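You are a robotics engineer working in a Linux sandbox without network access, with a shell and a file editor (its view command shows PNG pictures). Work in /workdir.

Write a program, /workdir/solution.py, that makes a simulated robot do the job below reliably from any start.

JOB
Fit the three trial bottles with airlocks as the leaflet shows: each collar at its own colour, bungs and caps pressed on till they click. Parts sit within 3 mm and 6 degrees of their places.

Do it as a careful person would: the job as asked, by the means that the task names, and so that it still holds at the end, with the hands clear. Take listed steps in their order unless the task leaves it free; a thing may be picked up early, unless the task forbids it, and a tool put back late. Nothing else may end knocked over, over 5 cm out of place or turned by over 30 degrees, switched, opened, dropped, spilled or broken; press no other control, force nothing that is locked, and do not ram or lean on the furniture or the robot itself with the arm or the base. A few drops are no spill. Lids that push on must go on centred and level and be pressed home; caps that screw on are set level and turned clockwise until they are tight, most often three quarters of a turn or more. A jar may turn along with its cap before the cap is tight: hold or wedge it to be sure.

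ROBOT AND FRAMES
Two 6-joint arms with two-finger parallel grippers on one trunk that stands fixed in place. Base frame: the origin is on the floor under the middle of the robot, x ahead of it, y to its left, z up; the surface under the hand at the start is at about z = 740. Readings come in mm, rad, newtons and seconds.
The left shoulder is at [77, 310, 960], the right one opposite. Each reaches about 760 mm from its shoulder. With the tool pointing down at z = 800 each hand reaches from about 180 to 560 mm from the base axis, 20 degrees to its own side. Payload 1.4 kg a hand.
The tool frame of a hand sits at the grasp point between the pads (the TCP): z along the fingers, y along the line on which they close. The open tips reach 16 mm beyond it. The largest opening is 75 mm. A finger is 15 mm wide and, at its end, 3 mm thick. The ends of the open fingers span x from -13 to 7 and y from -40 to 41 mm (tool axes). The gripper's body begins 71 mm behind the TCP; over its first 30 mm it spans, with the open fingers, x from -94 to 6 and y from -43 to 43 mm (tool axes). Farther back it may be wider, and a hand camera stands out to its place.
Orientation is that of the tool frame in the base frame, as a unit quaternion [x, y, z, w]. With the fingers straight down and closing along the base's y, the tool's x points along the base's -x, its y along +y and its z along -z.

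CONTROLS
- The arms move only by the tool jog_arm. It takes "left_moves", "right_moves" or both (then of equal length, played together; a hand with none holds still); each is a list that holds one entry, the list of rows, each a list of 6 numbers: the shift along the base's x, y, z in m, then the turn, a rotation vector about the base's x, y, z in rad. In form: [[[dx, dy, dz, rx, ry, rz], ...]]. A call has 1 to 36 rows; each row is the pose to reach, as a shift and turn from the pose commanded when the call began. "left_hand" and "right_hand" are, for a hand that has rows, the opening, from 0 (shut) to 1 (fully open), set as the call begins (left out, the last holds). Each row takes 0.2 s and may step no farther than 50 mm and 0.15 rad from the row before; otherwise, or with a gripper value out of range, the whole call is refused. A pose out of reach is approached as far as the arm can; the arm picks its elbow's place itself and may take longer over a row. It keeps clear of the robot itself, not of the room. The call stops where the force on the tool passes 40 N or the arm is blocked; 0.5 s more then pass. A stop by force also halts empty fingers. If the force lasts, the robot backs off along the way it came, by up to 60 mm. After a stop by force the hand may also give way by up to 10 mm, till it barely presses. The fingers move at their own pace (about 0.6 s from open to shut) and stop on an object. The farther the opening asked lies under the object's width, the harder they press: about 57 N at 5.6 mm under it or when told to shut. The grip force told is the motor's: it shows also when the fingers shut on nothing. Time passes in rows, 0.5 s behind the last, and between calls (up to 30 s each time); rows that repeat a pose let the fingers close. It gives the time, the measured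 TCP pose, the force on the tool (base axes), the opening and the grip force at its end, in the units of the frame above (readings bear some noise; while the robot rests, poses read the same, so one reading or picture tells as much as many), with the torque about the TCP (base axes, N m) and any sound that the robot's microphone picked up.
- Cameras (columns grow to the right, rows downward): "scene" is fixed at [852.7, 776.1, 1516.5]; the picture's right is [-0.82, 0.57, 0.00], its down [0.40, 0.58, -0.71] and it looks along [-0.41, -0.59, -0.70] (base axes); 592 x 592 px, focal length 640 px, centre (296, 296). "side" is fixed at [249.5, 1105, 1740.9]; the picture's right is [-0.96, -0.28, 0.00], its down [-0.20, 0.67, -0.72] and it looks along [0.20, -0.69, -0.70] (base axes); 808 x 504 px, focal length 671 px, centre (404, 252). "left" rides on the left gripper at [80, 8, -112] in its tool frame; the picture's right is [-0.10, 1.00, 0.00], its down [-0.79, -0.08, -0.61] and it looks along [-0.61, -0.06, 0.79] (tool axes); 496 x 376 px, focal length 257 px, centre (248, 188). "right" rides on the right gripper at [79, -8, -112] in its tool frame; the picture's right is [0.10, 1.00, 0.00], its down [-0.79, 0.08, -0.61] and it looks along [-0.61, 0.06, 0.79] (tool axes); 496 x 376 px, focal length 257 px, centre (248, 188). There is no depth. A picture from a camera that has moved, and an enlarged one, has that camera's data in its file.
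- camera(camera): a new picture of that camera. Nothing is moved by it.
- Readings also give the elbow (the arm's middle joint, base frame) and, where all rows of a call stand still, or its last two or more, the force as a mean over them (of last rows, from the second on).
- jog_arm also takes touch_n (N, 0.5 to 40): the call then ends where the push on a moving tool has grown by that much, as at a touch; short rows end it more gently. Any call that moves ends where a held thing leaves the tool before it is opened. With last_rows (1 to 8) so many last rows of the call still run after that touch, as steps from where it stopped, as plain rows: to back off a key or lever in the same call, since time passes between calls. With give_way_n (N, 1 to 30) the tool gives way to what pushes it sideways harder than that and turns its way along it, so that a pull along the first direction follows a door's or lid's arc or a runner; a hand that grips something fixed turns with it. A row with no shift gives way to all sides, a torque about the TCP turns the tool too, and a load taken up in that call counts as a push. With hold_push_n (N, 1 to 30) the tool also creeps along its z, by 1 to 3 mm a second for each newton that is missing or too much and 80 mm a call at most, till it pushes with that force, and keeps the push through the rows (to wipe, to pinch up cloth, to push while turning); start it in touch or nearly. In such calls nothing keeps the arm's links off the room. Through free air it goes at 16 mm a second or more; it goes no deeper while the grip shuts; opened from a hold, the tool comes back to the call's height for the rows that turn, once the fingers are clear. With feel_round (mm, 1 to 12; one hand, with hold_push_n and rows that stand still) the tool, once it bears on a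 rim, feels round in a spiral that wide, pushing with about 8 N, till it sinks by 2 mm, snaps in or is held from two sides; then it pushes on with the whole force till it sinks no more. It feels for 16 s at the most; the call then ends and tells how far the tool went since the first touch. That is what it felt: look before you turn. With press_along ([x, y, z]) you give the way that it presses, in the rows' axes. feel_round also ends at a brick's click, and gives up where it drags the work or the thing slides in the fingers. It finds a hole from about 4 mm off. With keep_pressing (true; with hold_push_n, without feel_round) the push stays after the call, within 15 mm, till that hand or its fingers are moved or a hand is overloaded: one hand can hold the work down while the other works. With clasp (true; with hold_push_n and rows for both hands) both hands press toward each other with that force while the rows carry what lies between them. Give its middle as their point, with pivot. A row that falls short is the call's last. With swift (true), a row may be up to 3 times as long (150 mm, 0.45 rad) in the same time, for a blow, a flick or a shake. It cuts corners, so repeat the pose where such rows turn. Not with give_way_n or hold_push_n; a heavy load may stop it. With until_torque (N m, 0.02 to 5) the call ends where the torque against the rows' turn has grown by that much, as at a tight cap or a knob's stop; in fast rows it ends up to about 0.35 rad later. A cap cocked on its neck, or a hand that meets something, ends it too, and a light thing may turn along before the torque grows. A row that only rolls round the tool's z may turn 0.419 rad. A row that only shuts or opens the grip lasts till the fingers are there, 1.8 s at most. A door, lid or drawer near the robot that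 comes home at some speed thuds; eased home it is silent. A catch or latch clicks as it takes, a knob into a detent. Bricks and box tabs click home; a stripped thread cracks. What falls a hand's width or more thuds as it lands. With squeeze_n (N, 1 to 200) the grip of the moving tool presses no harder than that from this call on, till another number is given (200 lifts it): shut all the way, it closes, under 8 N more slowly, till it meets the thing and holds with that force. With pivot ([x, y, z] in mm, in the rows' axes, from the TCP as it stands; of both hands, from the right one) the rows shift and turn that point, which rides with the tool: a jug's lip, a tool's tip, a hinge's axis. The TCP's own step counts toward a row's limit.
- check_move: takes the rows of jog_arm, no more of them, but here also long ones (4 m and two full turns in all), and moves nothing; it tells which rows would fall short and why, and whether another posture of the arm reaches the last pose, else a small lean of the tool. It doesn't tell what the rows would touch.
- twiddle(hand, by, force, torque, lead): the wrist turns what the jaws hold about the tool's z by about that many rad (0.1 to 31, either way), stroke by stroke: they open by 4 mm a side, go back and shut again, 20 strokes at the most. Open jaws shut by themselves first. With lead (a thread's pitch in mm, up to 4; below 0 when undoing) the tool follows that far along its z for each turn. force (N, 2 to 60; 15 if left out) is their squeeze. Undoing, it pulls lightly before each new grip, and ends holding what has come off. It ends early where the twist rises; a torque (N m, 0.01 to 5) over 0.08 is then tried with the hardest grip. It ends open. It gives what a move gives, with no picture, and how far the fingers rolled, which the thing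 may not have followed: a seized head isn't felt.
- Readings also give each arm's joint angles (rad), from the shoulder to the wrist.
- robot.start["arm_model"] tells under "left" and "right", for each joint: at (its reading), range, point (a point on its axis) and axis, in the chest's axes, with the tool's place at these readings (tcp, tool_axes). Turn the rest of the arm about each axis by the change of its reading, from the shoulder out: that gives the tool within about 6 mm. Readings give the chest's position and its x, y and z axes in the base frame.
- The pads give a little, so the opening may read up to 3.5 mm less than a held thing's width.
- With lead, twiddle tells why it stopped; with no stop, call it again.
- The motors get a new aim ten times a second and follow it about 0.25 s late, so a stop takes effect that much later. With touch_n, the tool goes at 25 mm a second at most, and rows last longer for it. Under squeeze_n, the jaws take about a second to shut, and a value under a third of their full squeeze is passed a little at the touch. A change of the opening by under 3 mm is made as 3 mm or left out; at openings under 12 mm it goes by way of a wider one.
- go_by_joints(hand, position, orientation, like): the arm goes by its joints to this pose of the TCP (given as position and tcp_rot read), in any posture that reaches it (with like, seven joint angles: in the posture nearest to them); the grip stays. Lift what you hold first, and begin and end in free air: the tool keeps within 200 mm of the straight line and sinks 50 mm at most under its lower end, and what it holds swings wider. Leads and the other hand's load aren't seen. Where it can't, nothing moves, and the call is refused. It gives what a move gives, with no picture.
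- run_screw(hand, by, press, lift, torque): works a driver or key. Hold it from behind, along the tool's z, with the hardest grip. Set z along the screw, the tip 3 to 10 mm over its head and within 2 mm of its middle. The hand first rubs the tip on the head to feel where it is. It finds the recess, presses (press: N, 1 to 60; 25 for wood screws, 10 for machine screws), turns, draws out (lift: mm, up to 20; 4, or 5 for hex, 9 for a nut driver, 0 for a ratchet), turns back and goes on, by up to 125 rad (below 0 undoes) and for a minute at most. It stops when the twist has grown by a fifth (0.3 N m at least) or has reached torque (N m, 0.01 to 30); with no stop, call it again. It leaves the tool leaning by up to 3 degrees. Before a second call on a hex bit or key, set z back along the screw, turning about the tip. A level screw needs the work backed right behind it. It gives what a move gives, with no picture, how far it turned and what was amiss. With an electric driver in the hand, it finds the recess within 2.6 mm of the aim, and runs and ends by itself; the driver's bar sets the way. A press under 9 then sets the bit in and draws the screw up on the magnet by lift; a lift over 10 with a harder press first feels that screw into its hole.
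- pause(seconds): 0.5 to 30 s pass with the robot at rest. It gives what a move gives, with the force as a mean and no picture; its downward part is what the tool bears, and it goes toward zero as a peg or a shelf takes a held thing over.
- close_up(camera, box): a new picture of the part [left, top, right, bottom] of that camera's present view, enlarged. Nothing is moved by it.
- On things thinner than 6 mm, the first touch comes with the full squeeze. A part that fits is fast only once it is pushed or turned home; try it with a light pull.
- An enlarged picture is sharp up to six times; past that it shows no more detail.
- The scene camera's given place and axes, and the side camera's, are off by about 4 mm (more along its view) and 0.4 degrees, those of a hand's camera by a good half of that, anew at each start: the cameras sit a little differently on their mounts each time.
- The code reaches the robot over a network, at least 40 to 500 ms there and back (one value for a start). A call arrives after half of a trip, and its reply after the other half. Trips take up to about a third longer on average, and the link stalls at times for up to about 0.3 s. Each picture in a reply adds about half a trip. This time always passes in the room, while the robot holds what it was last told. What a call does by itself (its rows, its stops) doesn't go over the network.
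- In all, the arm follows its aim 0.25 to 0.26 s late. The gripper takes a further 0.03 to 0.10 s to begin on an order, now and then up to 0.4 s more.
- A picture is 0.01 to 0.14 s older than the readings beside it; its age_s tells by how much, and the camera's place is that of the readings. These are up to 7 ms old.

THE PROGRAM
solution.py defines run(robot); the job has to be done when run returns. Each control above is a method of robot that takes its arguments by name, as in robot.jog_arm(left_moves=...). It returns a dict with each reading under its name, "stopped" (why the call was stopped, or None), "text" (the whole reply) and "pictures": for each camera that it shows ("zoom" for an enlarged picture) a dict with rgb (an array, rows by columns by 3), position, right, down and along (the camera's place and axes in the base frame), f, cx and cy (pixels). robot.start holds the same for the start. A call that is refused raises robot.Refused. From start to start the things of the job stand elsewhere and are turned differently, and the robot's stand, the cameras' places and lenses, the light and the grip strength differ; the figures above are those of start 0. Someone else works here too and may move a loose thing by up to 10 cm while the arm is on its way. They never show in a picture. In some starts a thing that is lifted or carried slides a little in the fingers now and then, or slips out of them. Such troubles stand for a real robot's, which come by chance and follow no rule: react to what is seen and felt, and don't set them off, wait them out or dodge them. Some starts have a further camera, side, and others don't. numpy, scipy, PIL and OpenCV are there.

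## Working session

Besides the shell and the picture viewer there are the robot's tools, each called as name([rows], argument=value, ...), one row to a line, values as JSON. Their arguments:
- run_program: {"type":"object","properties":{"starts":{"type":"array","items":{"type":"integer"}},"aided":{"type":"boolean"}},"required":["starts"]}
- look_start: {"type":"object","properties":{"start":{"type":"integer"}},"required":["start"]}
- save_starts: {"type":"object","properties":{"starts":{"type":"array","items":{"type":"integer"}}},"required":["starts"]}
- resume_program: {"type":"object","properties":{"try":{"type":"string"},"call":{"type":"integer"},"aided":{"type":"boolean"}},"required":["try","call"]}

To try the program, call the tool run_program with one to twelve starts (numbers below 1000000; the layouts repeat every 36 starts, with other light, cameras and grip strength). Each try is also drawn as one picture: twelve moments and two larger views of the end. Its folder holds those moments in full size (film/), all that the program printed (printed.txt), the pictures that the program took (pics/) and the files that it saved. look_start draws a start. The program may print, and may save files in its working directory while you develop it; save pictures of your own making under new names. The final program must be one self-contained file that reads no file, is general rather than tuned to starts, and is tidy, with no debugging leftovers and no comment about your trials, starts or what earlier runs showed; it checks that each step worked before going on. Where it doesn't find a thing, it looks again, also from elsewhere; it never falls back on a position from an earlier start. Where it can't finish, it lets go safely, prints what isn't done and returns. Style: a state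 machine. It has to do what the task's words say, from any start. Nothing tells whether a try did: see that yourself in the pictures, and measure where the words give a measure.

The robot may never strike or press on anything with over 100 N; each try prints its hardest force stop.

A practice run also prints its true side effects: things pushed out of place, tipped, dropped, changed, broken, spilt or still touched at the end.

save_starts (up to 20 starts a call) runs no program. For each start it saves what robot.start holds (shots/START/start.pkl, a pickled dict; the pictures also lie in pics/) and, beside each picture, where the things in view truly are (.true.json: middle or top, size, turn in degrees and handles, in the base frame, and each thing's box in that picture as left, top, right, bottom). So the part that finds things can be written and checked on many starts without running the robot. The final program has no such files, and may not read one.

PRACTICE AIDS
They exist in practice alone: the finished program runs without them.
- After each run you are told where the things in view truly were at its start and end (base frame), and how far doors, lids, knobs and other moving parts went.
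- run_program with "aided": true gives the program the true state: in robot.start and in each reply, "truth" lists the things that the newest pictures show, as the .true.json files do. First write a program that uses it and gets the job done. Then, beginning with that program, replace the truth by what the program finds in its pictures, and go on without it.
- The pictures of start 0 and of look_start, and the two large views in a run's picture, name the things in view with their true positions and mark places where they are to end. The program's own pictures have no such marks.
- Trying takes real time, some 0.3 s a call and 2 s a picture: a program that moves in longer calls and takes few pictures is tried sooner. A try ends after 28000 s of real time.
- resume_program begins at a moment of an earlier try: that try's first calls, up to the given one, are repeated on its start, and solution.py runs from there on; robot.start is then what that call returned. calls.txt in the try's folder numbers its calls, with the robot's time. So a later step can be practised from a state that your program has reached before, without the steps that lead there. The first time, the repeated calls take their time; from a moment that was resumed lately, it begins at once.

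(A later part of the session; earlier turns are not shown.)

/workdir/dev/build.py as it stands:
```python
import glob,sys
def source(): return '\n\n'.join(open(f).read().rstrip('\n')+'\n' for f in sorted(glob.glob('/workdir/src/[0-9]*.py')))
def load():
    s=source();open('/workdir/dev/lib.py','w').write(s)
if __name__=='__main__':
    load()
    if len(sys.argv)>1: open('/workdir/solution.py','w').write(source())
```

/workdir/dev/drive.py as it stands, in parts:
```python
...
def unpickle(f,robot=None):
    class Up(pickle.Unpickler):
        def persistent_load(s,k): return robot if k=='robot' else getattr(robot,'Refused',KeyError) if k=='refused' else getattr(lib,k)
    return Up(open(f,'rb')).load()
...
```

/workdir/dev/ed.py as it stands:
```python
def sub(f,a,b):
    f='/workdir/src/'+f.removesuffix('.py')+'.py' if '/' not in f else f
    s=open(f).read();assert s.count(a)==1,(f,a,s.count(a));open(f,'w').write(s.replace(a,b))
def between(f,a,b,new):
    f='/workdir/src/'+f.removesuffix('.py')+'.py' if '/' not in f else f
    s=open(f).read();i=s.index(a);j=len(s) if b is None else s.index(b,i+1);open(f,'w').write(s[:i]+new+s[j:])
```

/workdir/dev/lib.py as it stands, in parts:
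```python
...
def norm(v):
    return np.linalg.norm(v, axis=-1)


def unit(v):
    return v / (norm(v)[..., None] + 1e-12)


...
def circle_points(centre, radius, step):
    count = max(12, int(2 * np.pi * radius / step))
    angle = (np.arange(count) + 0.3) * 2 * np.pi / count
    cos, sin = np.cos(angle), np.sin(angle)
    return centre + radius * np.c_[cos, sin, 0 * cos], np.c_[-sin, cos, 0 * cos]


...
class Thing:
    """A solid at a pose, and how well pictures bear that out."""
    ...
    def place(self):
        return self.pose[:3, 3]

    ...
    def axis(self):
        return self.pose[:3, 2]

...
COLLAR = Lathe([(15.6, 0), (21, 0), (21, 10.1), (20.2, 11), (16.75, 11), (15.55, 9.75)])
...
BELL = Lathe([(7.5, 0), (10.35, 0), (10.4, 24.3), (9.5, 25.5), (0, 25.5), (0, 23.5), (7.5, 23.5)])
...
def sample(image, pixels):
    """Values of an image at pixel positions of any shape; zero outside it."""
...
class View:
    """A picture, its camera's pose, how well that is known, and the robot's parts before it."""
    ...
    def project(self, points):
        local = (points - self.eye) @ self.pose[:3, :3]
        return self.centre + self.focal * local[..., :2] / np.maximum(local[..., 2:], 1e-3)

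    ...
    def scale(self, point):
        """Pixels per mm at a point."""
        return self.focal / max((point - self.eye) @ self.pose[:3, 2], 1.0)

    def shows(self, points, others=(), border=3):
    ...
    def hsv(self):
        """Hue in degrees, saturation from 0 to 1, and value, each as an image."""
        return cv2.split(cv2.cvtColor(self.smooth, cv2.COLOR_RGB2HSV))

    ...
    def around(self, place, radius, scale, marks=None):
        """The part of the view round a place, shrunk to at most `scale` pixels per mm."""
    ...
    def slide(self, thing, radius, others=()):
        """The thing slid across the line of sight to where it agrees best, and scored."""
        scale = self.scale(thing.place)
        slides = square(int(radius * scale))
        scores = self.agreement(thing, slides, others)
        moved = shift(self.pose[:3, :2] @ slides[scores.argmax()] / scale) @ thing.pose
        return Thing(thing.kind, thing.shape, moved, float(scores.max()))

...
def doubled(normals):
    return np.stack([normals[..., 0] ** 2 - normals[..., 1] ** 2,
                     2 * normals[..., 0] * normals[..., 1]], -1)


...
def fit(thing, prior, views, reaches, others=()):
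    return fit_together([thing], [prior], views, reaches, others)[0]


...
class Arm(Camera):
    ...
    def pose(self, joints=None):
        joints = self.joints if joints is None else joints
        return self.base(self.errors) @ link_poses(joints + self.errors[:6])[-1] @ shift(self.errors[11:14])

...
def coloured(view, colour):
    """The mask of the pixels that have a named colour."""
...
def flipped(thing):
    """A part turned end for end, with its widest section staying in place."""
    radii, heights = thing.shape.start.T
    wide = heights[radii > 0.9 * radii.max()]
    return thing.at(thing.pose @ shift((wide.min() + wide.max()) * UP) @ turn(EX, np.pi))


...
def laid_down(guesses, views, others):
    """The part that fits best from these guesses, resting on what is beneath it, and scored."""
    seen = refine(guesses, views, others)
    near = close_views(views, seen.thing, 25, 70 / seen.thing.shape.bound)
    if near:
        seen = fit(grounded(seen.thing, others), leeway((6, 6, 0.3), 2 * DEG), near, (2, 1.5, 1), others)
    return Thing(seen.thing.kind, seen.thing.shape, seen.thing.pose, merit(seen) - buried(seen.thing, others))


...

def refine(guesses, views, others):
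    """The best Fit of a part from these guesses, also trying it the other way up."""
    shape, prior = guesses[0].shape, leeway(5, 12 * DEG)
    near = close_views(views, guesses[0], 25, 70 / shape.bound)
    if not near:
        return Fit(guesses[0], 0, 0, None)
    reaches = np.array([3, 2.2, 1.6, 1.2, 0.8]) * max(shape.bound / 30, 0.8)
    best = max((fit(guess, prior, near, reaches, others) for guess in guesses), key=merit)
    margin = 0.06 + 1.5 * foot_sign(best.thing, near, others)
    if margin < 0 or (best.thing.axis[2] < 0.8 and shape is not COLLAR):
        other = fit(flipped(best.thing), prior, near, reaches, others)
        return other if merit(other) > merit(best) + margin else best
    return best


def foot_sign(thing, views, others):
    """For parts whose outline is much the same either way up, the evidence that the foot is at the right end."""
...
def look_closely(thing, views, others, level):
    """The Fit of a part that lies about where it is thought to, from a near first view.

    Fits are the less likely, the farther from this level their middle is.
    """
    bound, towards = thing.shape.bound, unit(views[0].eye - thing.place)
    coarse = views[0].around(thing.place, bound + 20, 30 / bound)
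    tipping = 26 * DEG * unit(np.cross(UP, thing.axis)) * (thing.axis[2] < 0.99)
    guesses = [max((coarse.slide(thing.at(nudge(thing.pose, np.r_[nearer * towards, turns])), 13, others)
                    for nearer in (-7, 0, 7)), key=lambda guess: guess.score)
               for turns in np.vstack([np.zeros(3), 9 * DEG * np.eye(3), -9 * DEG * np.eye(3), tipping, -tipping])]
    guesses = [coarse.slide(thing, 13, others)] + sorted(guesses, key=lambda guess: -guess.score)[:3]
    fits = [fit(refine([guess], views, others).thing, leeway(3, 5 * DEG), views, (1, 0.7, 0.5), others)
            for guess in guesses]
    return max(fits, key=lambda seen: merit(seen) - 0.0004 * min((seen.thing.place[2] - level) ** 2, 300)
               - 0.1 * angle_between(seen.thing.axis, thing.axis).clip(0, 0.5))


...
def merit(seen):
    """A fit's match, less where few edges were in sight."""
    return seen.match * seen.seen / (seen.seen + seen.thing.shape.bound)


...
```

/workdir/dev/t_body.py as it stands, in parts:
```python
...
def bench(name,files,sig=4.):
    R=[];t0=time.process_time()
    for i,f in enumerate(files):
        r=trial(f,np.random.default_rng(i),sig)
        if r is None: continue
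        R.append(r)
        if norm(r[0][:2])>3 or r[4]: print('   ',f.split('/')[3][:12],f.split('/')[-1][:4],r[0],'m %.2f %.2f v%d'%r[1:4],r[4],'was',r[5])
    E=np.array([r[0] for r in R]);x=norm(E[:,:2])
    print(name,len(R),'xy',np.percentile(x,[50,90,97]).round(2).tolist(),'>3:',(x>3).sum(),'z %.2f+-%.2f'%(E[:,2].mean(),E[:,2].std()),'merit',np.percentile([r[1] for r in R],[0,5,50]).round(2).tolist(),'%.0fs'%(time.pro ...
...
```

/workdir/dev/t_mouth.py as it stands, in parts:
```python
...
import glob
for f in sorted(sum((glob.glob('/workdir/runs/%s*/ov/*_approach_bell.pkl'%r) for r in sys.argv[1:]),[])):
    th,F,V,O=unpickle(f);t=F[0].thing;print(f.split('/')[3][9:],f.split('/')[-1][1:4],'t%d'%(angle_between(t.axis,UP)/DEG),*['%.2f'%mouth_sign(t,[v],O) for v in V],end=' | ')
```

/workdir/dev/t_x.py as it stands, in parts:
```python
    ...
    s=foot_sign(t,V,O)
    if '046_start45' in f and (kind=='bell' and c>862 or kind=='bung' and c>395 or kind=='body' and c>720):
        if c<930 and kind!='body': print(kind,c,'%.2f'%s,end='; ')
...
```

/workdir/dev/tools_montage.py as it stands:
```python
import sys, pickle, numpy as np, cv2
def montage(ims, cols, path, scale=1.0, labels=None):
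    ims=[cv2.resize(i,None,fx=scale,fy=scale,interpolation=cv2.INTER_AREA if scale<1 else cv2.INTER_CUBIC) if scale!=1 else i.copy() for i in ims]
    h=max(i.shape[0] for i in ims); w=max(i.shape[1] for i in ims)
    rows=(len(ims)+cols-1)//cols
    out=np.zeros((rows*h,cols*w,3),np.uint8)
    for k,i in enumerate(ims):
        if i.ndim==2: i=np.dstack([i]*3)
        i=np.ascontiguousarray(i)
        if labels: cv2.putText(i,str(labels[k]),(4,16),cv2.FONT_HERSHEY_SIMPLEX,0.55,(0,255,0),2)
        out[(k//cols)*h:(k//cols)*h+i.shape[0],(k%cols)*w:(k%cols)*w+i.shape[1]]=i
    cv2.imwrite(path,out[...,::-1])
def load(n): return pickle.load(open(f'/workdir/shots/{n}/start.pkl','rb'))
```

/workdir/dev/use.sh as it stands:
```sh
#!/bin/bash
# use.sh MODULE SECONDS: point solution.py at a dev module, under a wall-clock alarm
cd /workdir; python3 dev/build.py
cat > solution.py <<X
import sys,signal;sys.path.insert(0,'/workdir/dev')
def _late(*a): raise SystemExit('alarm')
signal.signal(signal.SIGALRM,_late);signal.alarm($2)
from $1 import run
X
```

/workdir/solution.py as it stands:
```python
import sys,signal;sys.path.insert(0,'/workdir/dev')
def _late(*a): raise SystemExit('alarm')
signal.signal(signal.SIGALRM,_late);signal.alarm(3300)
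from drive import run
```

View /workdir/tmp/m.jpg

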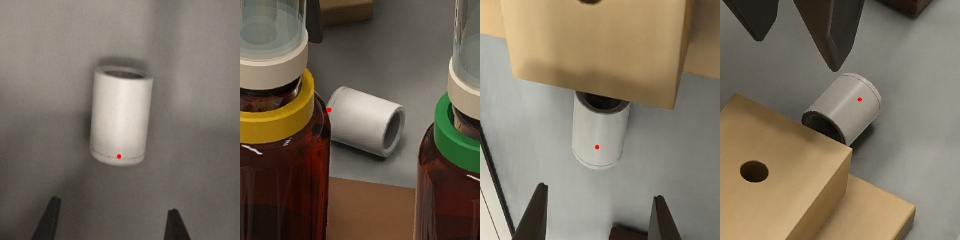

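```bash
cd /workdir/dev; cat > e.py <<'X'
from ed import *
between('50_finding','''    margin = 0.06 + 1.5 * foot_sign(best.thing, near, others)''','''def foot_sign(''','''    if foot_sign(best.thing, near, others) > -0.04 and (best.thing.axis[2] > 0.8 or shape is COLLAR):
        return best
    other = fit(flipped(best.thing), prior, near, reaches, others)
    if merit(other) > merit(best):
        best = max(best, fit(flipped(other.thing), prior, near, reaches[2:], others), key=merit)
    signs = [foot_sign(seen.thing, near, others) for seen in (best, other)]
    return other if merit(other) > merit(best) + 0.06 + 0.75 * (signs[0] - signs[1]) else best


''')
X
python3 e.py; python3 build.py; cat > t_flipb.py <<'X'
from drive import *
import glob
from tools_montage import montage
ims=[];n=0;same=0;part=int(sys.argv[1])
for f in sorted(f for r in ('040','041','042','044','045','046') for f in glob.glob('/workdir/runs/%s*/ov/*_approach_bell.pkl'%r))[part::2]:
    th,F,V,O=unpickle(f);t=th[0];c=int(f.split('/')[-1][:4])
    if merit(F[0])<.42 or '046_start45' in f and c>900: continue
    a=look_closely(t,V,O,t.place[2]);b=look_closely(flipped(t),V,O,t.place[2]);n+=1
    ka,kb=a.thing.axis@F[0].thing.axis>0,b.thing.axis@F[0].thing.axis>0;same+=ka==kb
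    if not ka or not kb:
        print(f.split('/')[3],c,'prior agrees',t.axis@F[0].thing.axis>0,ka,kb,'%.2f %.2f'%(merit(a),merit(b)),[round(float(foot_sign(a.thing,[v],O)),2) for v in V],flush=True)
    if not ka:
        for v in V:
            w=v.around(a.thing.place,32,4);im=w.rgb.copy();u=w.project(a.thing.place-a.thing.axis*13);cv2.circle(im,(int(u[0]),int(u[1])),5,(255,0,0),-1)
            im=cv2.resize(im,(160,160));cv2.putText(im,f.split('/')[3][9:]+' %d'%c,(2,14),0,.45,(255,0,0));ims.append(im)
print(n,same)
if ims: montage(ims,8,'/workdir/tmp/m%d.jpg'%part,1)
X
(timeout 560 python3 t_flipb.py 0 > ../tmp/f0.txt 2>&1 &); timeout 560 python3 t_flipb.py 1; sleep 15; cat ../tmp/f0.txt
```

```text
040_start49 588 prior agrees True True False 0.77 0.68 [0.0]
040_start51 507 prior agrees True True False 0.68 0.71 [0.0, 0.05]
041_start54 624 prior agrees False False False 0.70 0.70 [0.0, 0.07]
041_start54 634 prior agrees False False True 0.69 0.65 [0.0, 0.05]
041_start54 644 prior agrees True True False 0.69 0.66 [0.0, 0.04]
045_start121 588 prior agrees False False False 0.62 0.62 [0.0, 0.15]
046_start45 865 prior agrees False False False 0.65 0.66 [0.0, 0.25]
64 60
040_start49 574 prior agrees True True False 0.86 0.73 [0.0]
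041_start62 598 prior agrees True True False 0.60 0.61 [0.13, 0.0]
045_start123 590 prior agrees True False False 0.78 0.79 [0.0, 0.02]
046_start45 812 prior agrees True True False 0.61 0.61 [-0.0]
046_start45 882 prior agrees True True False 0.65 0.69 [0.0, 0.0]
65 61
```

```bash
cd /workdir/dev; cat > t_y.py <<'X'
from drive import *
import glob
f=glob.glob('/workdir/runs/045_start123/ov/0590_app*bell.pkl')[0]
th,F,V,O=unpickle(f);t=th[0]
f0=lib.fit
def f2(*a,**k):
    r=f0(*a,**k);print('  fit',a[0].axis.round(1),'->',(r.thing.place-t.place),r.thing.axis.round(2).tolist(),'%.2f'%merit(r),'%d'%r.seen,[round(float(foot_sign(r.thing,[v],O)),2) for v in V]);return r
lib.fit=f2
s=look_closely(t,V,O,t.place[2])
bell=F[0].thing
for view in V:
    view=view.around(bell.place,bell.shape.bound+25,2.5);others=O
    seen = max((view.slide(end, 1 + 2 * view.doubt, others) for end in (bell, flipped(bell))), key=lambda end: end.score)
    end = np.sign((view.eye - seen.place) @ bell.axis)
    middle = seen.place + end * BELL.height / 2 * bell.axis
    outward, along = (vectors @ bell.pose[:3, :3].T for vectors in circle_points(np.zeros(3), 1, 0.2))
    shown, facing = view.shows(middle + 8 * outward, others), unit(view.eye - middle) @ bell.axis
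    print(shown.mean(),facing,seen.score,seen.place-bell.place)
    inside, ring, rim = (view.project(middle + radius * outward[shown]) for radius in (5.5, 7.5, 9))
    print(sample(view.hsv[2], rim),sample(view.hsv[2], inside))
X
python3 t_y.py
```

```text
  fit [0.2 1.  0.1] -> [ 0.  -0.4 -0.2] [0.2, 0.98, 0.03] 0.72 254 [0.0, -0.06]
  fit [-0.2 -1.  -0. ] -> [-0.1 -1.3 -0.5] [-0.2, -0.98, -0.04] 0.79 225 [0.0, -0.05]
  fit [0.2 1.  0. ] -> [-0.3 -1.9 -0.1] [0.2, 0.98, 0.04] 0.65 232 [0.0, -0.05]
  fit [-0.2 -1.  -0. ] -> [-0.1 -1.3 -0.4] [-0.2, -0.98, -0.04] 0.78 225 [0.0, 0.02]
  fit [0.2 1.  0.1] -> [ 0.2 -0.1 -0.5] [0.2, 0.98, 0.03] 0.72 256 [0.0, -0.04]
  fit [-0.2 -1.  -0. ] -> [-0.1 -1.3 -0.5] [-0.2, -0.98, -0.04] 0.80 225 [0.0, -0.05]
  fit [0.2 1.  0. ] -> [-0.4 -2.3  0.2] [0.2, 0.98, 0.04] 0.68 227 [0.0, 0.07]
  fit [-0.2 -1.  -0. ] -> [-0.1 -1.3 -0.4] [-0.2, -0.98, -0.04] 0.78 225 [0.0, 0.02]
  fit [0.2 1.  0. ] -> [ 0.2 -0.1 -0.5] [0.2, 0.98, 0.03] 0.72 256 [0.0, -0.01]
  fit [-0.2 -1.  -0. ] -> [-0.1 -1.3 -0.4] [-0.2, -0.98, -0.04] 0.80 225 [0.0, -0.06]
  fit [0.2 1.  0. ] -> [-0.  -1.2 -0.6] [0.2, 0.98, 0.02] 0.61 240 [0.0, 0.08]
  fit [0.2 1.  0. ] -> [ 0.1 -0.3 -0.3] [0.2, 0.98, 0.03] 0.70 257 [0.0, 0.09]
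  fit [0.2 1.  0.1] -> [ 0.1 -0.1 -0.5] [0.2, 0.98, 0.03] 0.72 255 [0.0, -0.02]
  fit [-0.2 -1.  -0. ] -> [-0.1 -1.3 -0.5] [-0.2, -0.98, -0.04] 0.80 224 [0.0, -0.05]
  fit [0.2 1.  0. ] -> [-0.5 -2.4  0.3] [0.2, 0.98, 0.04] 0.67 226 [0.0, 0.07]
  fit [0.2 1.  0. ] -> [ 0.1 -0.3 -0.3] [0.2, 0.98, 0.03] 0.72 256 [0.0, 0.08]
0.25806451612903225 -0.6565053250574902 0.7226846743559372 [-0.1  0.2  0.3]
[57.6 63.6 69.6 75.8 67.5 67.5 70.3 63.9] [21.3 16.7 16.8 14.1 11.9 12.5 15.9 16.8]
0.5483870967741935 -0.5569738910493841 0.7609846673698853 [-0.4  1.7  1.7]
[41.6 30.9 32.  33.7 35.2 36.5 39.  47.5 62.9 72.5 72.6 74.1 68.8 72.1 67.1 53.  48.4] [30.3 26.6 27.2 26.5 24.8 22.8 20.9 19.4 19.1 17.4 13.4 12.3 14.2 13.7 16.3 20.2 22.9]
```

```bash
cd /workdir/dev; cat > t_y.py <<'X'
from drive import *
import glob
R=[]
wrong={('54',624),('54',634),('121',588),('45',865)}
for f in sorted(f for r in ('040','041','042','044','045','046') for f in glob.glob('/workdir/runs/%s*/ov/*_bell.pkl'%r)):
    th,F,V,O=unpickle(f);c=int(f.split('/')[-1][:4]);run=f.split('/')[3][9:]
    if merit(F[0])<.42 or run=='45' and c>866: continue
    bell=F[0].thing
    if (run,c) in wrong: bell=flipped(bell)
    bell=Thing('bell',BELL,bell.pose)
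    for k,view in enumerate(V):
        view=view.around(bell.place,bell.shape.bound+25,2.5);others=O
        seen = max((view.slide(end, 1 + 2 * view.doubt, others) for end in (bell, flipped(bell))), key=lambda end: end.score)
        end = np.sign((view.eye - seen.place) @ bell.axis)
        middle = seen.place + end * BELL.height / 2 * bell.axis
        outward, along = (vectors @ bell.pose[:3, :3].T for vectors in circle_points(np.zeros(3), 1, 0.2))
        shown, facing = view.shows(middle + 8 * outward, others), unit(view.eye - middle) @ bell.axis
        if end*facing<.2 or seen.score<.4 or shown.mean()<.2: continue
        inside, ring, rim = (view.project(middle + radius * outward[shown]) for radius in (5.5, 7.5, 9))
        normals = unit(view.project(middle + 7.5 * outward[shown] + 0.1 * along[shown]) - ring)[:, ::-1] * [-1, 1]
        w=norm(rim - inside) ** 2
        darker = np.log((sample(view.hsv[2], rim) + 8) / (sample(view.hsv[2], inside) + 8))
        rg=(sample(view.directions, ring) * doubled(normals)).sum(1)
        R.append((run,c,k,f.split('_')[-2],facing,shown.mean(),np.average((darker/.25).clip(-1,1),weights=w),np.average((darker/.25).clip(-1,2),weights=w),np.average(rg,weights=w)))
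pickle.dump(R,open('/workdir/tmp/mouth.pkl','wb'))
A=np.array([r[4:] for r in R]);m=A[:,0]<0
for lo,hi in ((.2,.35),(.35,.7),(.7,1.1)):
  s=(A[:,1]>=lo)&(A[:,1]<hi)
  for nm,sel in (('mouth',m&s),('closed',~m&s)):
    print(lo,nm,sel.sum(),*['%s %s'%(n,np.percentile(v[sel],[0,3,10,50,90,97,100]).round(2).tolist()) for n,v in (('d2',A[:,3]),('ring',A[:,4]),('d1+r',A[:,2]+A[:,4]),('d2+r',A[:,3]+A[:,4]))],sep='\n     ') if sel.any() else None
X
time python3 t_y.py
```

```text
0.2
     mouth
     2
     d2 [-0.31, -0.24, -0.08, 0.85, 1.77, 1.93, 2.0]
     ring [0.04, 0.07, 0.13, 0.5, 0.87, 0.93, 0.96]
     d1+r [-0.27, -0.2, -0.04, 0.85, 1.74, 1.89, 1.96]
     d2+r [-0.27, -0.17, 0.06, 1.35, 2.64, 2.86, 2.96]
0.2
     closed
     21
     d2 [-0.3, -0.07, 0.47, 1.32, 2.0, 2.0, 2.0]
     ring [-0.28, -0.27, -0.24, 0.06, 0.41, 0.48, 0.54]
     d1+r [-0.02, 0.08, 0.22, 0.84, 1.41, 1.48, 1.54]
     d2+r [-0.02, 0.12, 0.25, 1.19, 2.41, 2.48, 2.54]
0.35
     mouth
     8
     d2 [-0.62, -0.41, 0.07, 1.64, 1.94, 1.95, 1.96]
     ring [0.22, 0.26, 0.35, 0.56, 0.73, 0.74, 0.75]
     d1+r [-0.4, -0.17, 0.37, 1.5, 1.72, 1.74, 1.74]
     d2+r [-0.4, -0.14, 0.46, 2.21, 2.67, 2.7, 2.71]
0.35
     closed
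     52
     d2 [-0.67, -0.41, -0.33, 0.09, 0.84, 1.4, 1.9]
     ring [-0.4, -0.36, -0.25, 0.03, 0.2, 0.28, 0.64]
     d1+r [-1.07, -0.76, -0.43, 0.05, 0.51, 0.95, 1.42]
     d2+r [-1.07, -0.76, -0.39, 0.16, 0.83, 1.69, 2.07]
0.7
     mouth
     53
     d2 [0.72, 1.02, 1.23, 1.82, 2.0, 2.0, 2.0]
     ring [0.3, 0.35, 0.42, 0.76, 0.92, 0.96, 0.97]
     d1+r [0.63, 1.02, 1.29, 1.72, 1.92, 1.96, 1.97]
     d2+r [1.05, 1.46, 1.74, 2.56, 2.92, 2.96, 2.97]
0.7
     closed
     484
     d2 [-0.63, -0.55, -0.46, -0.14, 0.36, 0.53, 0.75]
     ring [-0.26, -0.17, -0.09, 0.12, 0.33, 0.43, 0.52]
     d1+r [-0.48, -0.4, -0.33, -0.07, 0.31, 0.44, 0.73]
     d2+r [-0.48, -0.4, -0.33, -0.06, 0.51, 0.72, 1.04]
real	0m42.552s
user	0m38.814s
sys	0m3.683s
```

```bash
cd /workdir/dev; cat > e.py <<'X'
from ed import *
sub('50_finding','''def refine(guesses, views, others):
    """The best Fit of a part from these guesses, also trying it the other way up."""''','''def refine(guesses, views, others, margin):
    """The best Fit of a part from these guesses; or the other way up, if that is better by a margin."""''')
sub('50_finding','merit(best) + 0.06 + 0.75','merit(best) + margin + 0.75')
sub('50_finding','seen = refine(guesses, views, others)','seen = refine(guesses, views, others, 0.03)')
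sub('50_finding','refine([guess], views, others).thing','refine([guess], views, others, 0.11).thing')
X
python3 e.py; python3 build.py; for n in 9 1 10 12 21 25 3 31 4 5; do cp ../tmp/parts$n.pkl ../tmp/partsold$n.pkl; done
(timeout 570 python3 t_flipb.py 1 > ../tmp/f0.txt 2>&1;  timeout 200 python3 t_flipb.py 0 >> ../tmp/f0.txt 2>&1) & timeout 570 python3 t_parts.py 9 1 10 12 21 25 3 31 4 5 2>&1 | grep -v "^   [a-z]"; cat ../tmp/f0.txt; cat > t_y.py <<'X'
from drive import *
for n in (9,1,10,12,21,25,3,31,4,5):
    A,B=(pickle.load(open('/workdir/tmp/parts%s%d.pkl'%(k,n),'rb')) for k in ('old',''))
    for a in A:
        b=min(B,key=lambda b:norm(b.place-a.place))
        if a.kind!=b.kind or norm(a.place-b.place)>3 or a.axis@b.axis<.95: print(n,a.kind,a.place,a.axis,'%.2f'%a.score,b.kind,b.place,b.axis,'%.2f'%b.score)
X
python3 t_y.py
```

```text
9 46.5s [23] 18
1 65.4s [31] 18
10 70.8s [33] 18
12 48.6s [24] 18
21 41.8s [21] 18
25 62.2s [25] 18
3 43.7s [22] 18
31 58.3s [31] 18
4 53.7s [22] 18
5 52.6s [25] 18
040_start49 588 prior agrees True True False 0.77 0.68 [0.0]
040_start51 507 prior agrees True True False 0.68 0.73 [0.0, 0.05]
041_start54 624 prior agrees False False True 0.70 0.65 [0.0, 0.07]
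041_start54 634 prior agrees False False True 0.69 0.65 [0.0, 0.05]
041_start54 644 prior agrees True True False 0.69 0.67 [0.0, 0.04]
045_start121 588 prior agrees False False False 0.62 0.62 [0.0, 0.15]
046_start45 865 prior agrees False False False 0.65 0.66 [0.0, 0.25]
64 59
040_start49 574 prior agrees True True False 0.86 0.73 [0.0]
041_start54 606 prior agrees True True False 0.69 0.61 [0.0, 0.15]
041_start62 598 prior agrees True True False 0.60 0.61 [0.13, 0.0]
045_start123 590 prior agrees True True False 0.72 0.79 [0.0, 0.08]
046_start45 812 prior agrees True True False 0.61 0.61 [-0.0]
046_start45 882 prior agrees True True False 0.65 0.69 [0.0, 0.0]
65 59
```

```bash
cd /workdir; cat tmp/cfg.json; dev/use.sh drive 3300; cat dev/s.py; df -h . | tail -1
```

```text
{"verbose":["insert","press","pick","release"]}
"""Short summary of runs: s.py NNN"""
import sys,glob,re
for d in sorted(glob.glob('/workdir/runs/%s*'%sys.argv[1])):
    try: L=open(d+'/out.txt').read().split('\n')
    except OSError: continue
    print('==',d.split('/')[-1]);line=[];looks=0;last=None;st=None
    for l in L:
        m=re.match(r'(\w+) call (\d+)',l)
        if m:
            st=m[1];call=m[2]
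            if st=='pick': line.append('%s%s:%s'%(last[0],call,last[1]));looks=0
            if st in('release',): line[-1]+='/%d'%looks
            if st in('survey','search','put_down','set_aside'): line.append('<%s>'%st)
        m=re.match(r'\s+route (?:\w+ )?(\w+) \[.*\] t(\d+) (\w)\w+ cost (\S+) slant (\d+)',l)
        if m: last=(m[1][:3],'%s%s%s'%(m[3],m[5],'t'+m[2] if int(m[2])>8 else ''))
        if l.startswith('    fit') and st in('align','insert'): looks+=1
        if l.startswith('##'): line.append('\n   !!%s %s %s\n'%(call,st,l[3:].replace('Trying again: ','')))
        if l.startswith('END'): line.append('\n'+l)
    print(' '.join(line))
/dev/vda        252G   48G   34G  59% /
```

run_program(starts=[81,74,90,73,88,98], aided=true)

```text
start 81: the program ran to its end; ended at 1564 s after 827 calls; force stops 0; side effects: none; picture: runs/047_start81/film.png
truly, at the start (base frame, mm): trial bottle stand middle [430.0, 143.0, 755.0], turned -80.0 degrees; amber bottle middle [700.0, 539.0, 765.0], turned 91.0 degrees; red collar middle [474.0, 474.0, 755.0], turned 2.0 degrees; airlock body middle [449.0, -107.0, 781.0], turned -176.0 degrees; airlock bell middle [661.0, -93.0, 750.0], turned 89.0 degrees; amber bottle middle [661.0, 454.0, 790.0], turned 140.0 degrees; yellow collar middle [536.0, 347.0, 755.0], turned -15.0 degrees; airlock body middle [507.0, -79.0, 766.0], turned -90.0 degrees; airlock bell middle [645.0, 19.0, 750.0], turned -31.0 degrees; amber bottle middle [710.0, 354.0, 783.0], turned 86.0 degrees; green collar middle [546.0, 540.0, 755.0], turned 73.0 degrees; airlock body middle [523.0, -173.0, 781.0], turned -1.0 degrees; airlock bell middle [649.0, -195.0, 753.0], turned -178.0 degrees; bung middle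 [421.0, 547.0, 762.0], turned 10.0 degrees; airlock cap middle [349.0, -33.0, 745.0], turned 140.0 degrees; bung middle [368.0, 423.0, 754.0], turned -58.0 degrees
truly, at the end (base frame, mm): trial bottle stand middle [430.0, 143.0, 755.0], turned -80.0 degrees; amber bottle middle [435.0, 143.0, 800.0], turned 49.0 degrees; red collar middle [420.0, 227.0, 835.0], turned -64.0 degrees; airlock body middle [448.0, 60.0, 872.0], turned -167.0 degrees; airlock bell middle [418.0, 226.0, 882.0], turned 130.0 degrees; amber bottle middle [448.0, 61.0, 800.0], turned 88.0 degrees; yellow collar middle [435.0, 143.0, 835.0], turned -80.0 degrees; airlock body middle [419.0, 227.0, 872.0], turned 67.0 degrees; airlock bell middle [434.0, 145.0, 882.0], turned -120.0 degrees; amber bottle middle [419.0, 227.0, 800.0], turned 1.0 degrees; green collar middle [449.0, 61.0, 835.0], turned 7.0 degrees; airlock body middle [435.0, 143.0, 872.0], turned 39.0 degrees; airlock bell middle [448.0, 59.0, 882.0], turned -140.0 degrees; bung middle [448.0, 61.0, 850.0], turned -51.0 degrees; airlock cap middle [419.0, 227.0, 901.0], turned -180.0 degrees; bung middle [435.0, 143.0, 850.0], turned -180.0 degrees

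start 74: the program ran to its end; ended at 1490 s after 783 calls; force stops 0; side effects: none; picture: runs/047_start74/film.png
truly, at the start (base frame, mm): trial bottle stand middle [476.0, 153.0, 755.0], turned 43.0 degrees; amber bottle middle [547.0, 499.0, 800.0], turned -91.0 degrees; red collar middle [498.0, 405.0, 755.0], turned -172.0 degrees; airlock body middle [581.0, -243.0, 771.0], turned 121.0 degrees; airlock bell middle [296.0, -9.0, 753.0], turned 7.0 degrees; amber bottle middle [622.0, 431.0, 790.0], turned 49.0 degrees; yellow collar middle [477.0, 315.0, 755.0], turned 161.0 degrees; airlock body middle [614.0, 105.0, 756.0], turned 17.0 degrees; airlock bell middle [608.0, -150.0, 753.0], turned 1.0 degrees; amber bottle middle [662.0, 329.0, 777.0], turned 83.0 degrees; green collar middle [481.0, 484.0, 755.0], turned 157.0 degrees; airlock body middle [592.0, -79.0, 771.0], turned 88.0 degrees; airlock bell middle [304.0, -196.0, 753.0], turned 135.0 degrees; bung middle [357.0, 536.0, 762.0], turned 90.0 degrees; airlock cap middle [317.0, -71.0, 751.0], turned 156.0 degrees; bung middle [381.0, 420.0, 762.0], turned -91.0 degrees
truly, at the end (base frame, mm): trial bottle stand middle [476.0, 153.0, 755.0], turned 43.0 degrees; amber bottle middle [472.0, 156.0, 800.0], turned -140.0 degrees; red collar middle [411.0, 100.0, 835.0], turned 155.0 degrees; airlock body middle [411.0, 99.0, 872.0], turned 162.0 degrees; airlock bell middle [411.0, 98.0, 882.0], turned 35.0 degrees; amber bottle middle [412.0, 99.0, 800.0], turned -1.0 degrees; yellow collar middle [473.0, 156.0, 835.0], turned 38.0 degrees; airlock body middle [536.0, 212.0, 872.0], turned -139.0 degrees; airlock bell middle [537.0, 212.0, 882.0], turned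 40.0 degrees; amber bottle middle [536.0, 212.0, 800.0], turned 10.0 degrees; green collar middle [537.0, 212.0, 835.0], turned 138.0 degrees; airlock body middle [472.0, 156.0, 872.0], turned 99.0 degrees; airlock bell middle [472.0, 156.0, 882.0], turned 174.0 degrees; bung middle [412.0, 99.0, 850.0], turned 12.0 degrees; airlock cap middle [411.0, 99.0, 901.0], turned -73.0 degrees; bung middle [472.0, 156.0, 850.0], turned -123.0 degrees

start 90: the program ran to its end; ended at 2292 s after 965 calls; force stops 0; side effects: none; picture: runs/047_start90/film.png
truly, at the start (base frame, mm): trial bottle stand middle [508.0, 168.0, 755.0], turned -86.0 degrees; amber bottle middle [572.0, 558.0, 790.0], turned -162.0 degrees; red collar middle [377.0, 448.0, 755.0], turned -88.0 degrees; airlock body middle [502.0, 13.0, 770.0], turned 124.0 degrees; airlock bell middle [244.0, 1.0, 753.0], turned 153.0 degrees; amber bottle middle [492.0, 432.0, 800.0], turned 9.0 degrees; yellow collar middle [412.0, 386.0, 755.0], turned 100.0 degrees; airlock body middle [313.0, -6.0, 781.0], turned -120.0 degrees; airlock bell middle [548.0, -86.0, 753.0], turned 64.0 degrees; amber bottle middle [605.0, 351.0, 765.0], turned 86.0 degrees; green collar middle [373.0, 561.0, 755.0], turned 103.0 degrees; airlock body middle [573.0, -161.0, 771.0], turned 136.0 degrees; airlock bell middle [268.0, -206.0, 750.0], turned -78.0 degrees; bung middle [297.0, 500.0, 762.0], turned 134.0 degrees; airlock cap middle [338.0, -86.0, 755.0], turned -30.0 degrees; bung middle [297.0, 445.0, 762.0], turned -88.0 degrees
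truly, at the end (base frame, mm): trial bottle stand middle [508.0, 168.0, 755.0], turned -86.0 degrees; amber bottle middle [508.0, 252.0, 800.0], turned 156.0 degrees; red collar middle [508.0, 252.0, 835.0], turned -127.0 degrees; airlock body middle [513.0, 169.0, 872.0], turned 37.0 degrees; airlock bell middle [513.0, 169.0, 882.0], turned -133.0 degrees; amber bottle middle [513.0, 169.0, 800.0], turned -17.0 degrees; yellow collar middle [513.0, 170.0, 835.0], turned 73.0 degrees; airlock body middle [508.0, 252.0, 872.0], turned -88.0 degrees; airlock bell middle [519.0, 85.0, 882.0], turned 72.0 degrees; amber bottle middle [518.0, 85.0, 800.0], turned 8.0 degrees; green collar middle [519.0, 84.0, 835.0], turned 30.0 degrees; airlock body middle [519.0, 85.0, 872.0], turned 171.0 degrees; airlock bell middle [508.0, 251.0, 882.0], turned -149.0 degrees; bung middle [513.0, 169.0, 850.0], turned 49.0 degrees; airlock cap middle [513.0, 169.0, 901.0], turned 19.0 degrees; bung middle [518.0, 85.0, 850.0], turned -101.0 degrees
Trying again: the body is not where it was.
Trying again: no body is in reach.
Trying again: no body was found.
Trying again: the body is not where it was.
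Trying again: the cap is not where it was.

start 73: the program ran to its end; ended at 1691 s after 799 calls; force stops 0; side effects: none; picture: runs/047_start73/film.png
truly, at the start (base frame, mm): trial bottle stand middle [591.0, 208.0, 755.0], turned -83.0 degrees; amber bottle middle [611.0, 591.0, 800.0], turned 16.0 degrees; red collar middle [526.0, 486.0, 755.0], turned -87.0 degrees; airlock body middle [533.0, -168.0, 781.0], turned -174.0 degrees; airlock bell middle [654.0, -122.0, 753.0], turned 50.0 degrees; amber bottle middle [645.0, 495.0, 800.0], turned 170.0 degrees; yellow collar middle [502.0, 393.0, 755.0], turned -142.0 degrees; airlock body middle [434.0, -192.0, 758.0], turned -124.0 degrees; airlock bell middle [347.0, 62.0, 753.0], turned -109.0 degrees; amber bottle middle [651.0, 401.0, 800.0], turned -159.0 degrees; green collar middle [494.0, 588.0, 755.0], turned -35.0 degrees; airlock body middle [509.0, -34.0, 765.0], turned -92.0 degrees; airlock bell middle [647.0, -162.0, 753.0], turned 131.0 degrees; bung middle [407.0, 579.0, 762.0], turned -121.0 degrees; airlock cap middle [346.0, 12.0, 745.0], turned 8.0 degrees; bung middle [346.0, 482.0, 752.0], turned -31.0 degrees
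truly, at the end (base frame, mm): trial bottle stand middle [591.0, 208.0, 755.0], turned -83.0 degrees; amber bottle middle [595.0, 207.0, 800.0], turned 9.0 degrees; red collar middle [585.0, 291.0, 835.0], turned -109.0 degrees; airlock body middle [585.0, 291.0, 872.0], turned -136.0 degrees; airlock bell middle [605.0, 125.0, 882.0], turned 91.0 degrees; amber bottle middle [585.0, 290.0, 800.0], turned 149.0 degrees; yellow collar middle [595.0, 206.0, 835.0], turned -165.0 degrees; airlock body middle [606.0, 125.0, 872.0], turned -160.0 degrees; airlock bell middle [585.0, 291.0, 882.0], turned -68.0 degrees; amber bottle middle [605.0, 125.0, 800.0], turned 179.0 degrees; green collar middle [605.0, 125.0, 835.0], turned -89.0 degrees; airlock body middle [595.0, 207.0, 872.0], turned 155.0 degrees; airlock bell middle [595.0, 208.0, 882.0], turned -155.0 degrees; bung middle [585.0, 290.0, 850.0], turned -157.0 degrees; airlock cap middle [606.0, 125.0, 901.0], turned 47.0 degrees; bung middle [595.0, 207.0, 850.0], turned -109.0 degrees

start 88: the program ran to its end; ended at 1400 s after 808 calls; force stops 0; side effects: none; picture: runs/047_start88/film.png
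truly, at the start (base frame, mm): trial bottle stand middle [369.0, 53.0, 755.0], turned -176.0 degrees; amber bottle middle [552.0, 493.0, 790.0], turned -126.0 degrees; red collar middle [372.0, 395.0, 755.0], turned -82.0 degrees; airlock body middle [571.0, -156.0, 756.0], turned -111.0 degrees; airlock bell middle [278.0, -88.0, 750.0], turned 70.0 degrees; amber bottle middle [507.0, 411.0, 800.0], turned -34.0 degrees; yellow collar middle [399.0, 325.0, 755.0], turned 139.0 degrees; airlock body middle [427.0, -35.0, 755.0], turned -51.0 degrees; airlock bell middle [454.0, -89.0, 763.0], turned 83.0 degrees; amber bottle middle [567.0, 277.0, 765.0], turned -88.0 degrees; green collar middle [379.0, 489.0, 755.0], turned 71.0 degrees; airlock body middle [425.0, -281.0, 771.0], turned 87.0 degrees; airlock bell middle [249.0, -36.0, 753.0], turned -132.0 degrees; bung middle [288.0, 469.0, 762.0], turned 89.0 degrees; airlock cap middle [395.0, -100.0, 755.0], turned -99.0 degrees; bung middle [269.0, 385.0, 762.0], turned 132.0 degrees
truly, at the end (base frame, mm): trial bottle stand middle [369.0, 53.0, 755.0], turned -176.0 degrees; amber bottle middle [285.0, 43.0, 800.0], turned 158.0 degrees; red collar middle [454.0, 56.0, 835.0], turned -140.0 degrees; airlock body middle [370.0, 49.0, 872.0], turned 4.0 degrees; airlock bell middle [454.0, 55.0, 882.0], turned -64.0 degrees; amber bottle middle [370.0, 49.0, 800.0], turned -90.0 degrees; yellow collar middle [371.0, 50.0, 835.0], turned 7.0 degrees; airlock body middle [454.0, 55.0, 872.0], turned 150.0 degrees; airlock bell middle [370.0, 50.0, 882.0], turned 126.0 degrees; amber bottle middle [454.0, 55.0, 800.0], turned -159.0 degrees; green collar middle [285.0, 44.0, 835.0], turned 15.0 degrees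; airlock body middle [285.0, 43.0, 872.0], turned 151.0 degrees; airlock bell middle [284.0, 44.0, 882.0], turned -109.0 degrees; bung middle [285.0, 43.0, 850.0], turned -72.0 degrees; airlock cap middle [454.0, 55.0, 901.0], turned -119.0 degrees; bung middle [454.0, 55.0, 850.0], turned 30.0 degrees

start 98: the program ran to its end; ended at 1459 s after 812 calls; force stops 0; side effects: none; picture: runs/047_start98/film.png
truly, at the start (base frame, mm): trial bottle stand middle [402.0, 113.0, 755.0], turned -172.0 degrees; amber bottle middle [516.0, 451.0, 800.0], turned -164.0 degrees; red collar middle [383.0, 369.0, 755.0], turned -103.0 degrees; airlock body middle [586.0, -99.0, 755.0], turned -94.0 degrees; airlock bell middle [445.0, -210.0, 763.0], turned -57.0 degrees; amber bottle middle [537.0, 341.0, 790.0], turned 156.0 degrees; yellow collar middle [365.0, 291.0, 755.0], turned -103.0 degrees; airlock body middle [592.0, -165.0, 756.0], turned -84.0 degrees; airlock bell middle [395.0, -223.0, 763.0], turned 28.0 degrees; amber bottle middle [449.0, 328.0, 800.0], turned 38.0 degrees; green collar middle [411.0, 488.0, 755.0], turned 163.0 degrees; airlock body middle [247.0, -73.0, 771.0], turned -123.0 degrees; airlock bell middle [329.0, -34.0, 750.0], turned -173.0 degrees; bung middle [332.0, 496.0, 762.0], turned 126.0 degrees; airlock cap middle [278.0, -135.0, 752.0], turned -165.0 degrees; bung middle [291.0, 418.0, 762.0], turned 75.0 degrees
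truly, at the end (base frame, mm): trial bottle stand middle [402.0, 113.0, 755.0], turned -172.0 degrees; amber bottle middle [484.0, 122.0, 800.0], turned 159.0 degrees; red collar middle [485.0, 121.0, 835.0], turned -141.0 degrees; airlock body middle [485.0, 121.0, 872.0], turned 0.0 degrees; airlock bell middle [401.0, 109.0, 882.0], turned -6.0 degrees; amber bottle middle [401.0, 110.0, 800.0], turned 118.0 degrees; yellow collar middle [400.0, 111.0, 835.0], turned 143.0 degrees; airlock body middle [401.0, 110.0, 872.0], turned -49.0 degrees; airlock bell middle [318.0, 98.0, 882.0], turned 49.0 degrees; amber bottle middle [318.0, 99.0, 800.0], turned -15.0 degrees; green collar middle [319.0, 98.0, 835.0], turned 24.0 degrees; airlock body middle [318.0, 99.0, 872.0], turned -87.0 degrees; airlock bell middle [485.0, 121.0, 882.0], turned -153.0 degrees; bung middle [318.0, 99.0, 850.0], turned 57.0 degrees; airlock cap middle [401.0, 110.0, 901.0], turned -33.0 degrees; bung middle [401.0, 110.0, 850.0], turned -23.0 degrees
Trying again: the bell is not where it was.
```

```bash
cd /workdir; python3 dev/s.py 047; grep -c ERR runs/047_start90/out.txt; grep -v "^    jog" runs/047_start90/out.txt | awk '/body is not where/{c++} {a[NR]=$0} /body is not where/ && c==1{s=NR-5} /body is not where/ && c==2{e=NR+8} END{for(i=s;i<=e;i++) if (a[i] ~ /route|found|##|fit .*m0...\/[0-9]* d/) print a[i]}' | cut -c1-260
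```

```text
== 047_start73
<survey> bot81:l35/5 bot112:l45/4 bot140:l45/8 col183:l23/5 col214:l23/8 col257:l35/4 bun285:l23/4 bun325:l35/4 bun364:l35/5 bod410:l45/4 bod446:r65t71/6 bod487:l45t88/6 bel534:l35/3 bel566:r35 <put_down> bel584:l35/3 bel615:r35 <put_down> bel635:l45/5 cap675:l35t21/3 cap712:l35/4 cap756:l35/6 
END fitted 18 hitches 0 real=1899 cpu=370
== 047_start74
<survey> bot79:l23/4 bot108:l35/3 bot135:l105t73 <put_down> bot154:l65t93/5 col187:l0/4 col214:l0/5 col244:l11/4 bun272:l11/4 bun314:l11/11 bun386:l11/3 bod425:r35/4 bod461:l45/5 bod502:l53t89/4 bel535:l11/4 bel570:l23/4 bel606:r23 <put_down> bel624:l23/4 cap659:l11t16/4 cap704:l11/3 cap746:l35/4 
END fitted 18 hitches 0 real=1756 cpu=336
== 047_start81
<survey> bot80:l35/5 bot111:l105t64 <put_down> bot133:l65t90/7 bot179:l133t89 <put_down> bot201:l64t92/8 col249:l0/4 col279:l0/5 col305:l23/4 bun333:l11/7 bun387:l65t61/3 bun421:l117t120 <put_down> bun442:l23t61/3 bod479:l23/5 bod512:r45/5 bod545:l65t89/5 bel585:r35/3 bel613:r124t86 <put_down> bel630:r78t88/4 bel664:l90t90 <put_down> bel681:l65t89/3 cap711:l11/4 cap749:l23/4 cap792:l35/3 
END fitted 18 hitches 0 real=1899 cpu=477
== 047_start88
<survey> bot82:l11/4 bot110:l23/4 bot144:l105t89 <put_down> bot163:l54t92/5 col199:l0/5 col230:l0/5 col263:l11/4 bun291:l11/3 bun331:l0/3 bun373:l11/4 bod416:r11/5 bod451:l89t88 <put_down> bod469:l54t89/4 bod504:r105t90 <put_down> bod523:r54t89/5 bel562:l11/3 bel593:r23/5 bel634:r104t88 <put_down> bel652:r54t88/3 cap683:r11/4 cap723:l36t29/7 cap771:l23/3 
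END fitted 18 hitches 0 real=1675 cpu=349
== 047_start90
<survey> bot83:l11/4 bot111:l35/4 bot140:l118t89 <put_down> bot157:l54t90/5 col188:l11/5 col219:l11/4 col247:l23/5 bun278:l11/4 bun317:l11/5 bun363:l23/5 bod407:l11/5 
   !!438 approach the body is not where it was.
 <search> <survey> 
   !!490 choose no body is in reach.
 <survey> 
   !!527 choose no body was found.
 <survey> bod570:r45/4 
   !!600 approach the body is not where it was.
 <search> <survey> bod659:r90t56/4 bel695:l35/5 bel734:l23/4 bel773:r104t88 <put_down> bel791:l65t91/3 cap824:r45t28/7 cap880:l23/4 
   !!914 approach the cap is not where it was.
 <search> cap930:l23/4 
END fitted 18 hitches 0 real=2615 cpu=673
== 047_start98
<survey> bot80:l0/4 bot110:l11/4 bot138:l11/4 col167:l0/5 col199:l11/4 col227:l45t29/4 bun254:l0/3 bun295:l11/3 bun333:l11/7 bod398:l11/4 bod434:r118t90 <put_down> bod453:r54t89/4 bod486:r118t89 <put_down> bod509:r65t89/4 
   !!539 approach the bell is not where it was.
 <search> bel555:r23/4 bel585:r35/5 bel624:r90t88 <put_down> bel642:r54t88/6 cap679:l36t20/3 cap715:l23/6 cap768:r23/7 
END fitted 18 hitches 0 real=1799 cpu=405
75
    route body [300.2 447.6 783. ] t170 left cost 61.7 slant 139 tilt 32 back 76 trim [0. 0. 0.] -> [  0.    1.    0.  332.7 465.4 765.6]
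    fit 443 v2 body m0.01/1510 d [ -3.7 -12.3   3.1   0.7   9.5   0. ]
## Trying again: the body is not where it was.
    found 6 
    found 31 bell [ 274 -206  751] t87 0.71; bell [250   2 753] t0 0.59; bell [556 -85 753] t0 0.62; cap [ 411 -228  754] t29 0.70; cap [343 -85 755] t0 0.71; cap [ 280 -154  752] t22 0.61; body [414 341 736] t90 0.49
## Trying again: no body is in reach.
    found 29 bell [ 274 -205  751] t87 0.68; bell [250   2 753] t0 0.59; bell [556 -85 753] t0 0.57; cap [ 410 -229  754] t29 0.67; cap [344 -86 755] t0 0.70; cap [ 280 -153  752] t22 0.64
## Trying again: no body was found.
    found 31 bell [ 275 -205  751] t86 0.65; bell [252   3 753] t0 0.52; bell [555 -85 753] t0 0.62; cap [ 410 -228  754] t29 0.69; cap [347 -87 755] t0 0.71; cap [ 281 -156  754] t22 0.58; body [ 582 -161  771] t0 0.36; body [414 357 765] t91 0.15
    route body [ 582.1 -161.2  771.4] t0 right cost 5.1 slant 45 tilt 44 back 67 trim [0. 0. 0.] -> ('body', 'green')
    fit 570 v2 body m0.37/1395 d [-0.3  0.6 -1.  -0.5 -0.2  9.1]
    route body [ 582.1 -161.2  771.5] t0 right cost 5.5 slant 45 tilt 45 back 67 trim [ 0.3 -0.6  1.1] -> ('body', 'green')
    route body [414.2 356.7 765.3] t91 left cost 48.8 slant 78 tilt 13 back 59 trim [0. 0. 0.] -> ('body', 'yellow')
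    fit 605 v2 body m0.12/867 d [   7.4   -6.7  -10.2   -3.8  -14.4 -178.9]
## Trying again: the body is not where it was.
    found 5 
    found 31 bell [ 275 -204  751] t85 0.67; bell [251   3 753] t0 0.51; bell [557 -87 753] t0 0.62; cap [ 411 -230  754] t29 0.68; cap [347 -86 755] t0 0.72; cap [ 281 -157  752] t22 0.60; body [518  13 759] t83 0.19
    route body [517.6  13.2 759.1] t83 right cost 61.0 slant 114 tilt 32 back 63 trim [0. 0. 0.] -> [  0.    1.    0.  302.7 180.4 755.6]
```

```bash
cd /workdir/dev; cat data.py | head -40; grep -m1 "found" ../runs/047_start90/out.txt | tr ';' '\n' | grep body; cat > t_y.py <<'X'
from drive import *
from tools_montage import montage
D=pickle.load(open('/workdir/runs/047_start90/data.pkl','rb'))
V=[View(p,pose) for nm,p,pose,scr in D[0]]
ims=[]
for P in ([508,13,765],[582,-161,771]):
    P=np.array(P,float);vs=sorted([v for v in V if v.shows(P[None],border=25)[0]],key=lambda v:-v.scale(P))[:4]
    for v in vs:
        w=v.around(P,55,2.);m=coloured(w,'clear')
        ims.append(cv2.resize(w.rgb,(200,200)))
    for v in vs:
        u=v.project(P);r=int(55*v.scale(P));m=cv2.getRectSubPix(coloured(v,'clear').astype('uint8')*255,(2*r,2*r),(float(u[0]),float(u[1])))
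        ims.append(cv2.resize(np.dstack([m]*3),(200,200)))
montage(ims,4,'/workdir/tmp/m.jpg',1)
X
python3 t_y.py
```

```text
from util import *
from lib import *
import os
def draw(v,th,others=(),s=2,im=None,col=(0,255,0),step=1.0):
    if im is None: im=cv2.resize(v.rgb,None,fx=s,fy=s,interpolation=cv2.INTER_CUBIC)
    for u in v.outline(th,step,others)[1]: cv2.circle(im,(int(u[0]*s),int(u[1]*s)),1,col,-1)
    return im
def crop(im,u,r,out=300): return cv2.resize(cv2.getRectSubPix(im,(int(2*r),int(2*r)),(float(u[0]),float(u[1]))),(out,out),interpolation=cv2.INTER_AREA)
DIRS={int(d.split('start')[1].split('/')[0])%36:d for d in sorted(glob.glob('/workdir/runs/*/data.pkl')) if int(d.split('/')[3][:3])>=16}
def loadrun(n):
    keep,S,arms,se=pickle.load(open(DIRS[n],'rb'));V=[]
    for c,pic,pose,scr in keep:
        v=View(pic,pose);v.screens=scr+TRUNK;v.cam=c;v.doubt=3.0 if c=='scene' else 4.5;v.full=pic['f']<258 or (c=='scene' and abs(pic['cx']-296)<1 and abs(pic['cy']-296)<1);V.append(v)
    return V,Thing('stand',STAND,S),arms
def plan(V,z,x0,x1,y0,y1,s):
    g=np.stack(np.meshgrid(np.arange(x1,x0,-1/s),np.arange(y1,y0,-1/s),indexing='ij'),-1);g=np.dstack([g,np.full(g.shape[:2],z)]);out=np.zeros(g.shape,'uint8')
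    for v in sorted(V,key=lambda v:not v.full):
        u=v.project(g);m=((u>1)&(u<v.size-1)).all(-1);out[m]=cv2.remap(v.rgb,(u-.5).astype('f'),None,cv2.INTER_LINEAR)[m]
    for x in range(int(x0//100*100+100),int(x1),100): r=int((x1-x)*s);cv2.line(out,(0,r),(10,r),(255,0,0));cv2.putText(out,str(x),(12,r+4),0,.4,(255,0,0))
    for y in range(int(y0//100*100+100),int(y1),100): c=int((y1-y)*s);cv2.line(out,(c,0),(c,10),(255,0,0));cv2.putText(out,str(y),(c-12,22),0,.4,(255,0,0))
    return out
 body [320  -5 781] t0 0.41
 body [414 340 735] t93 0.23
 body [300 448 783] t170 0.23
```

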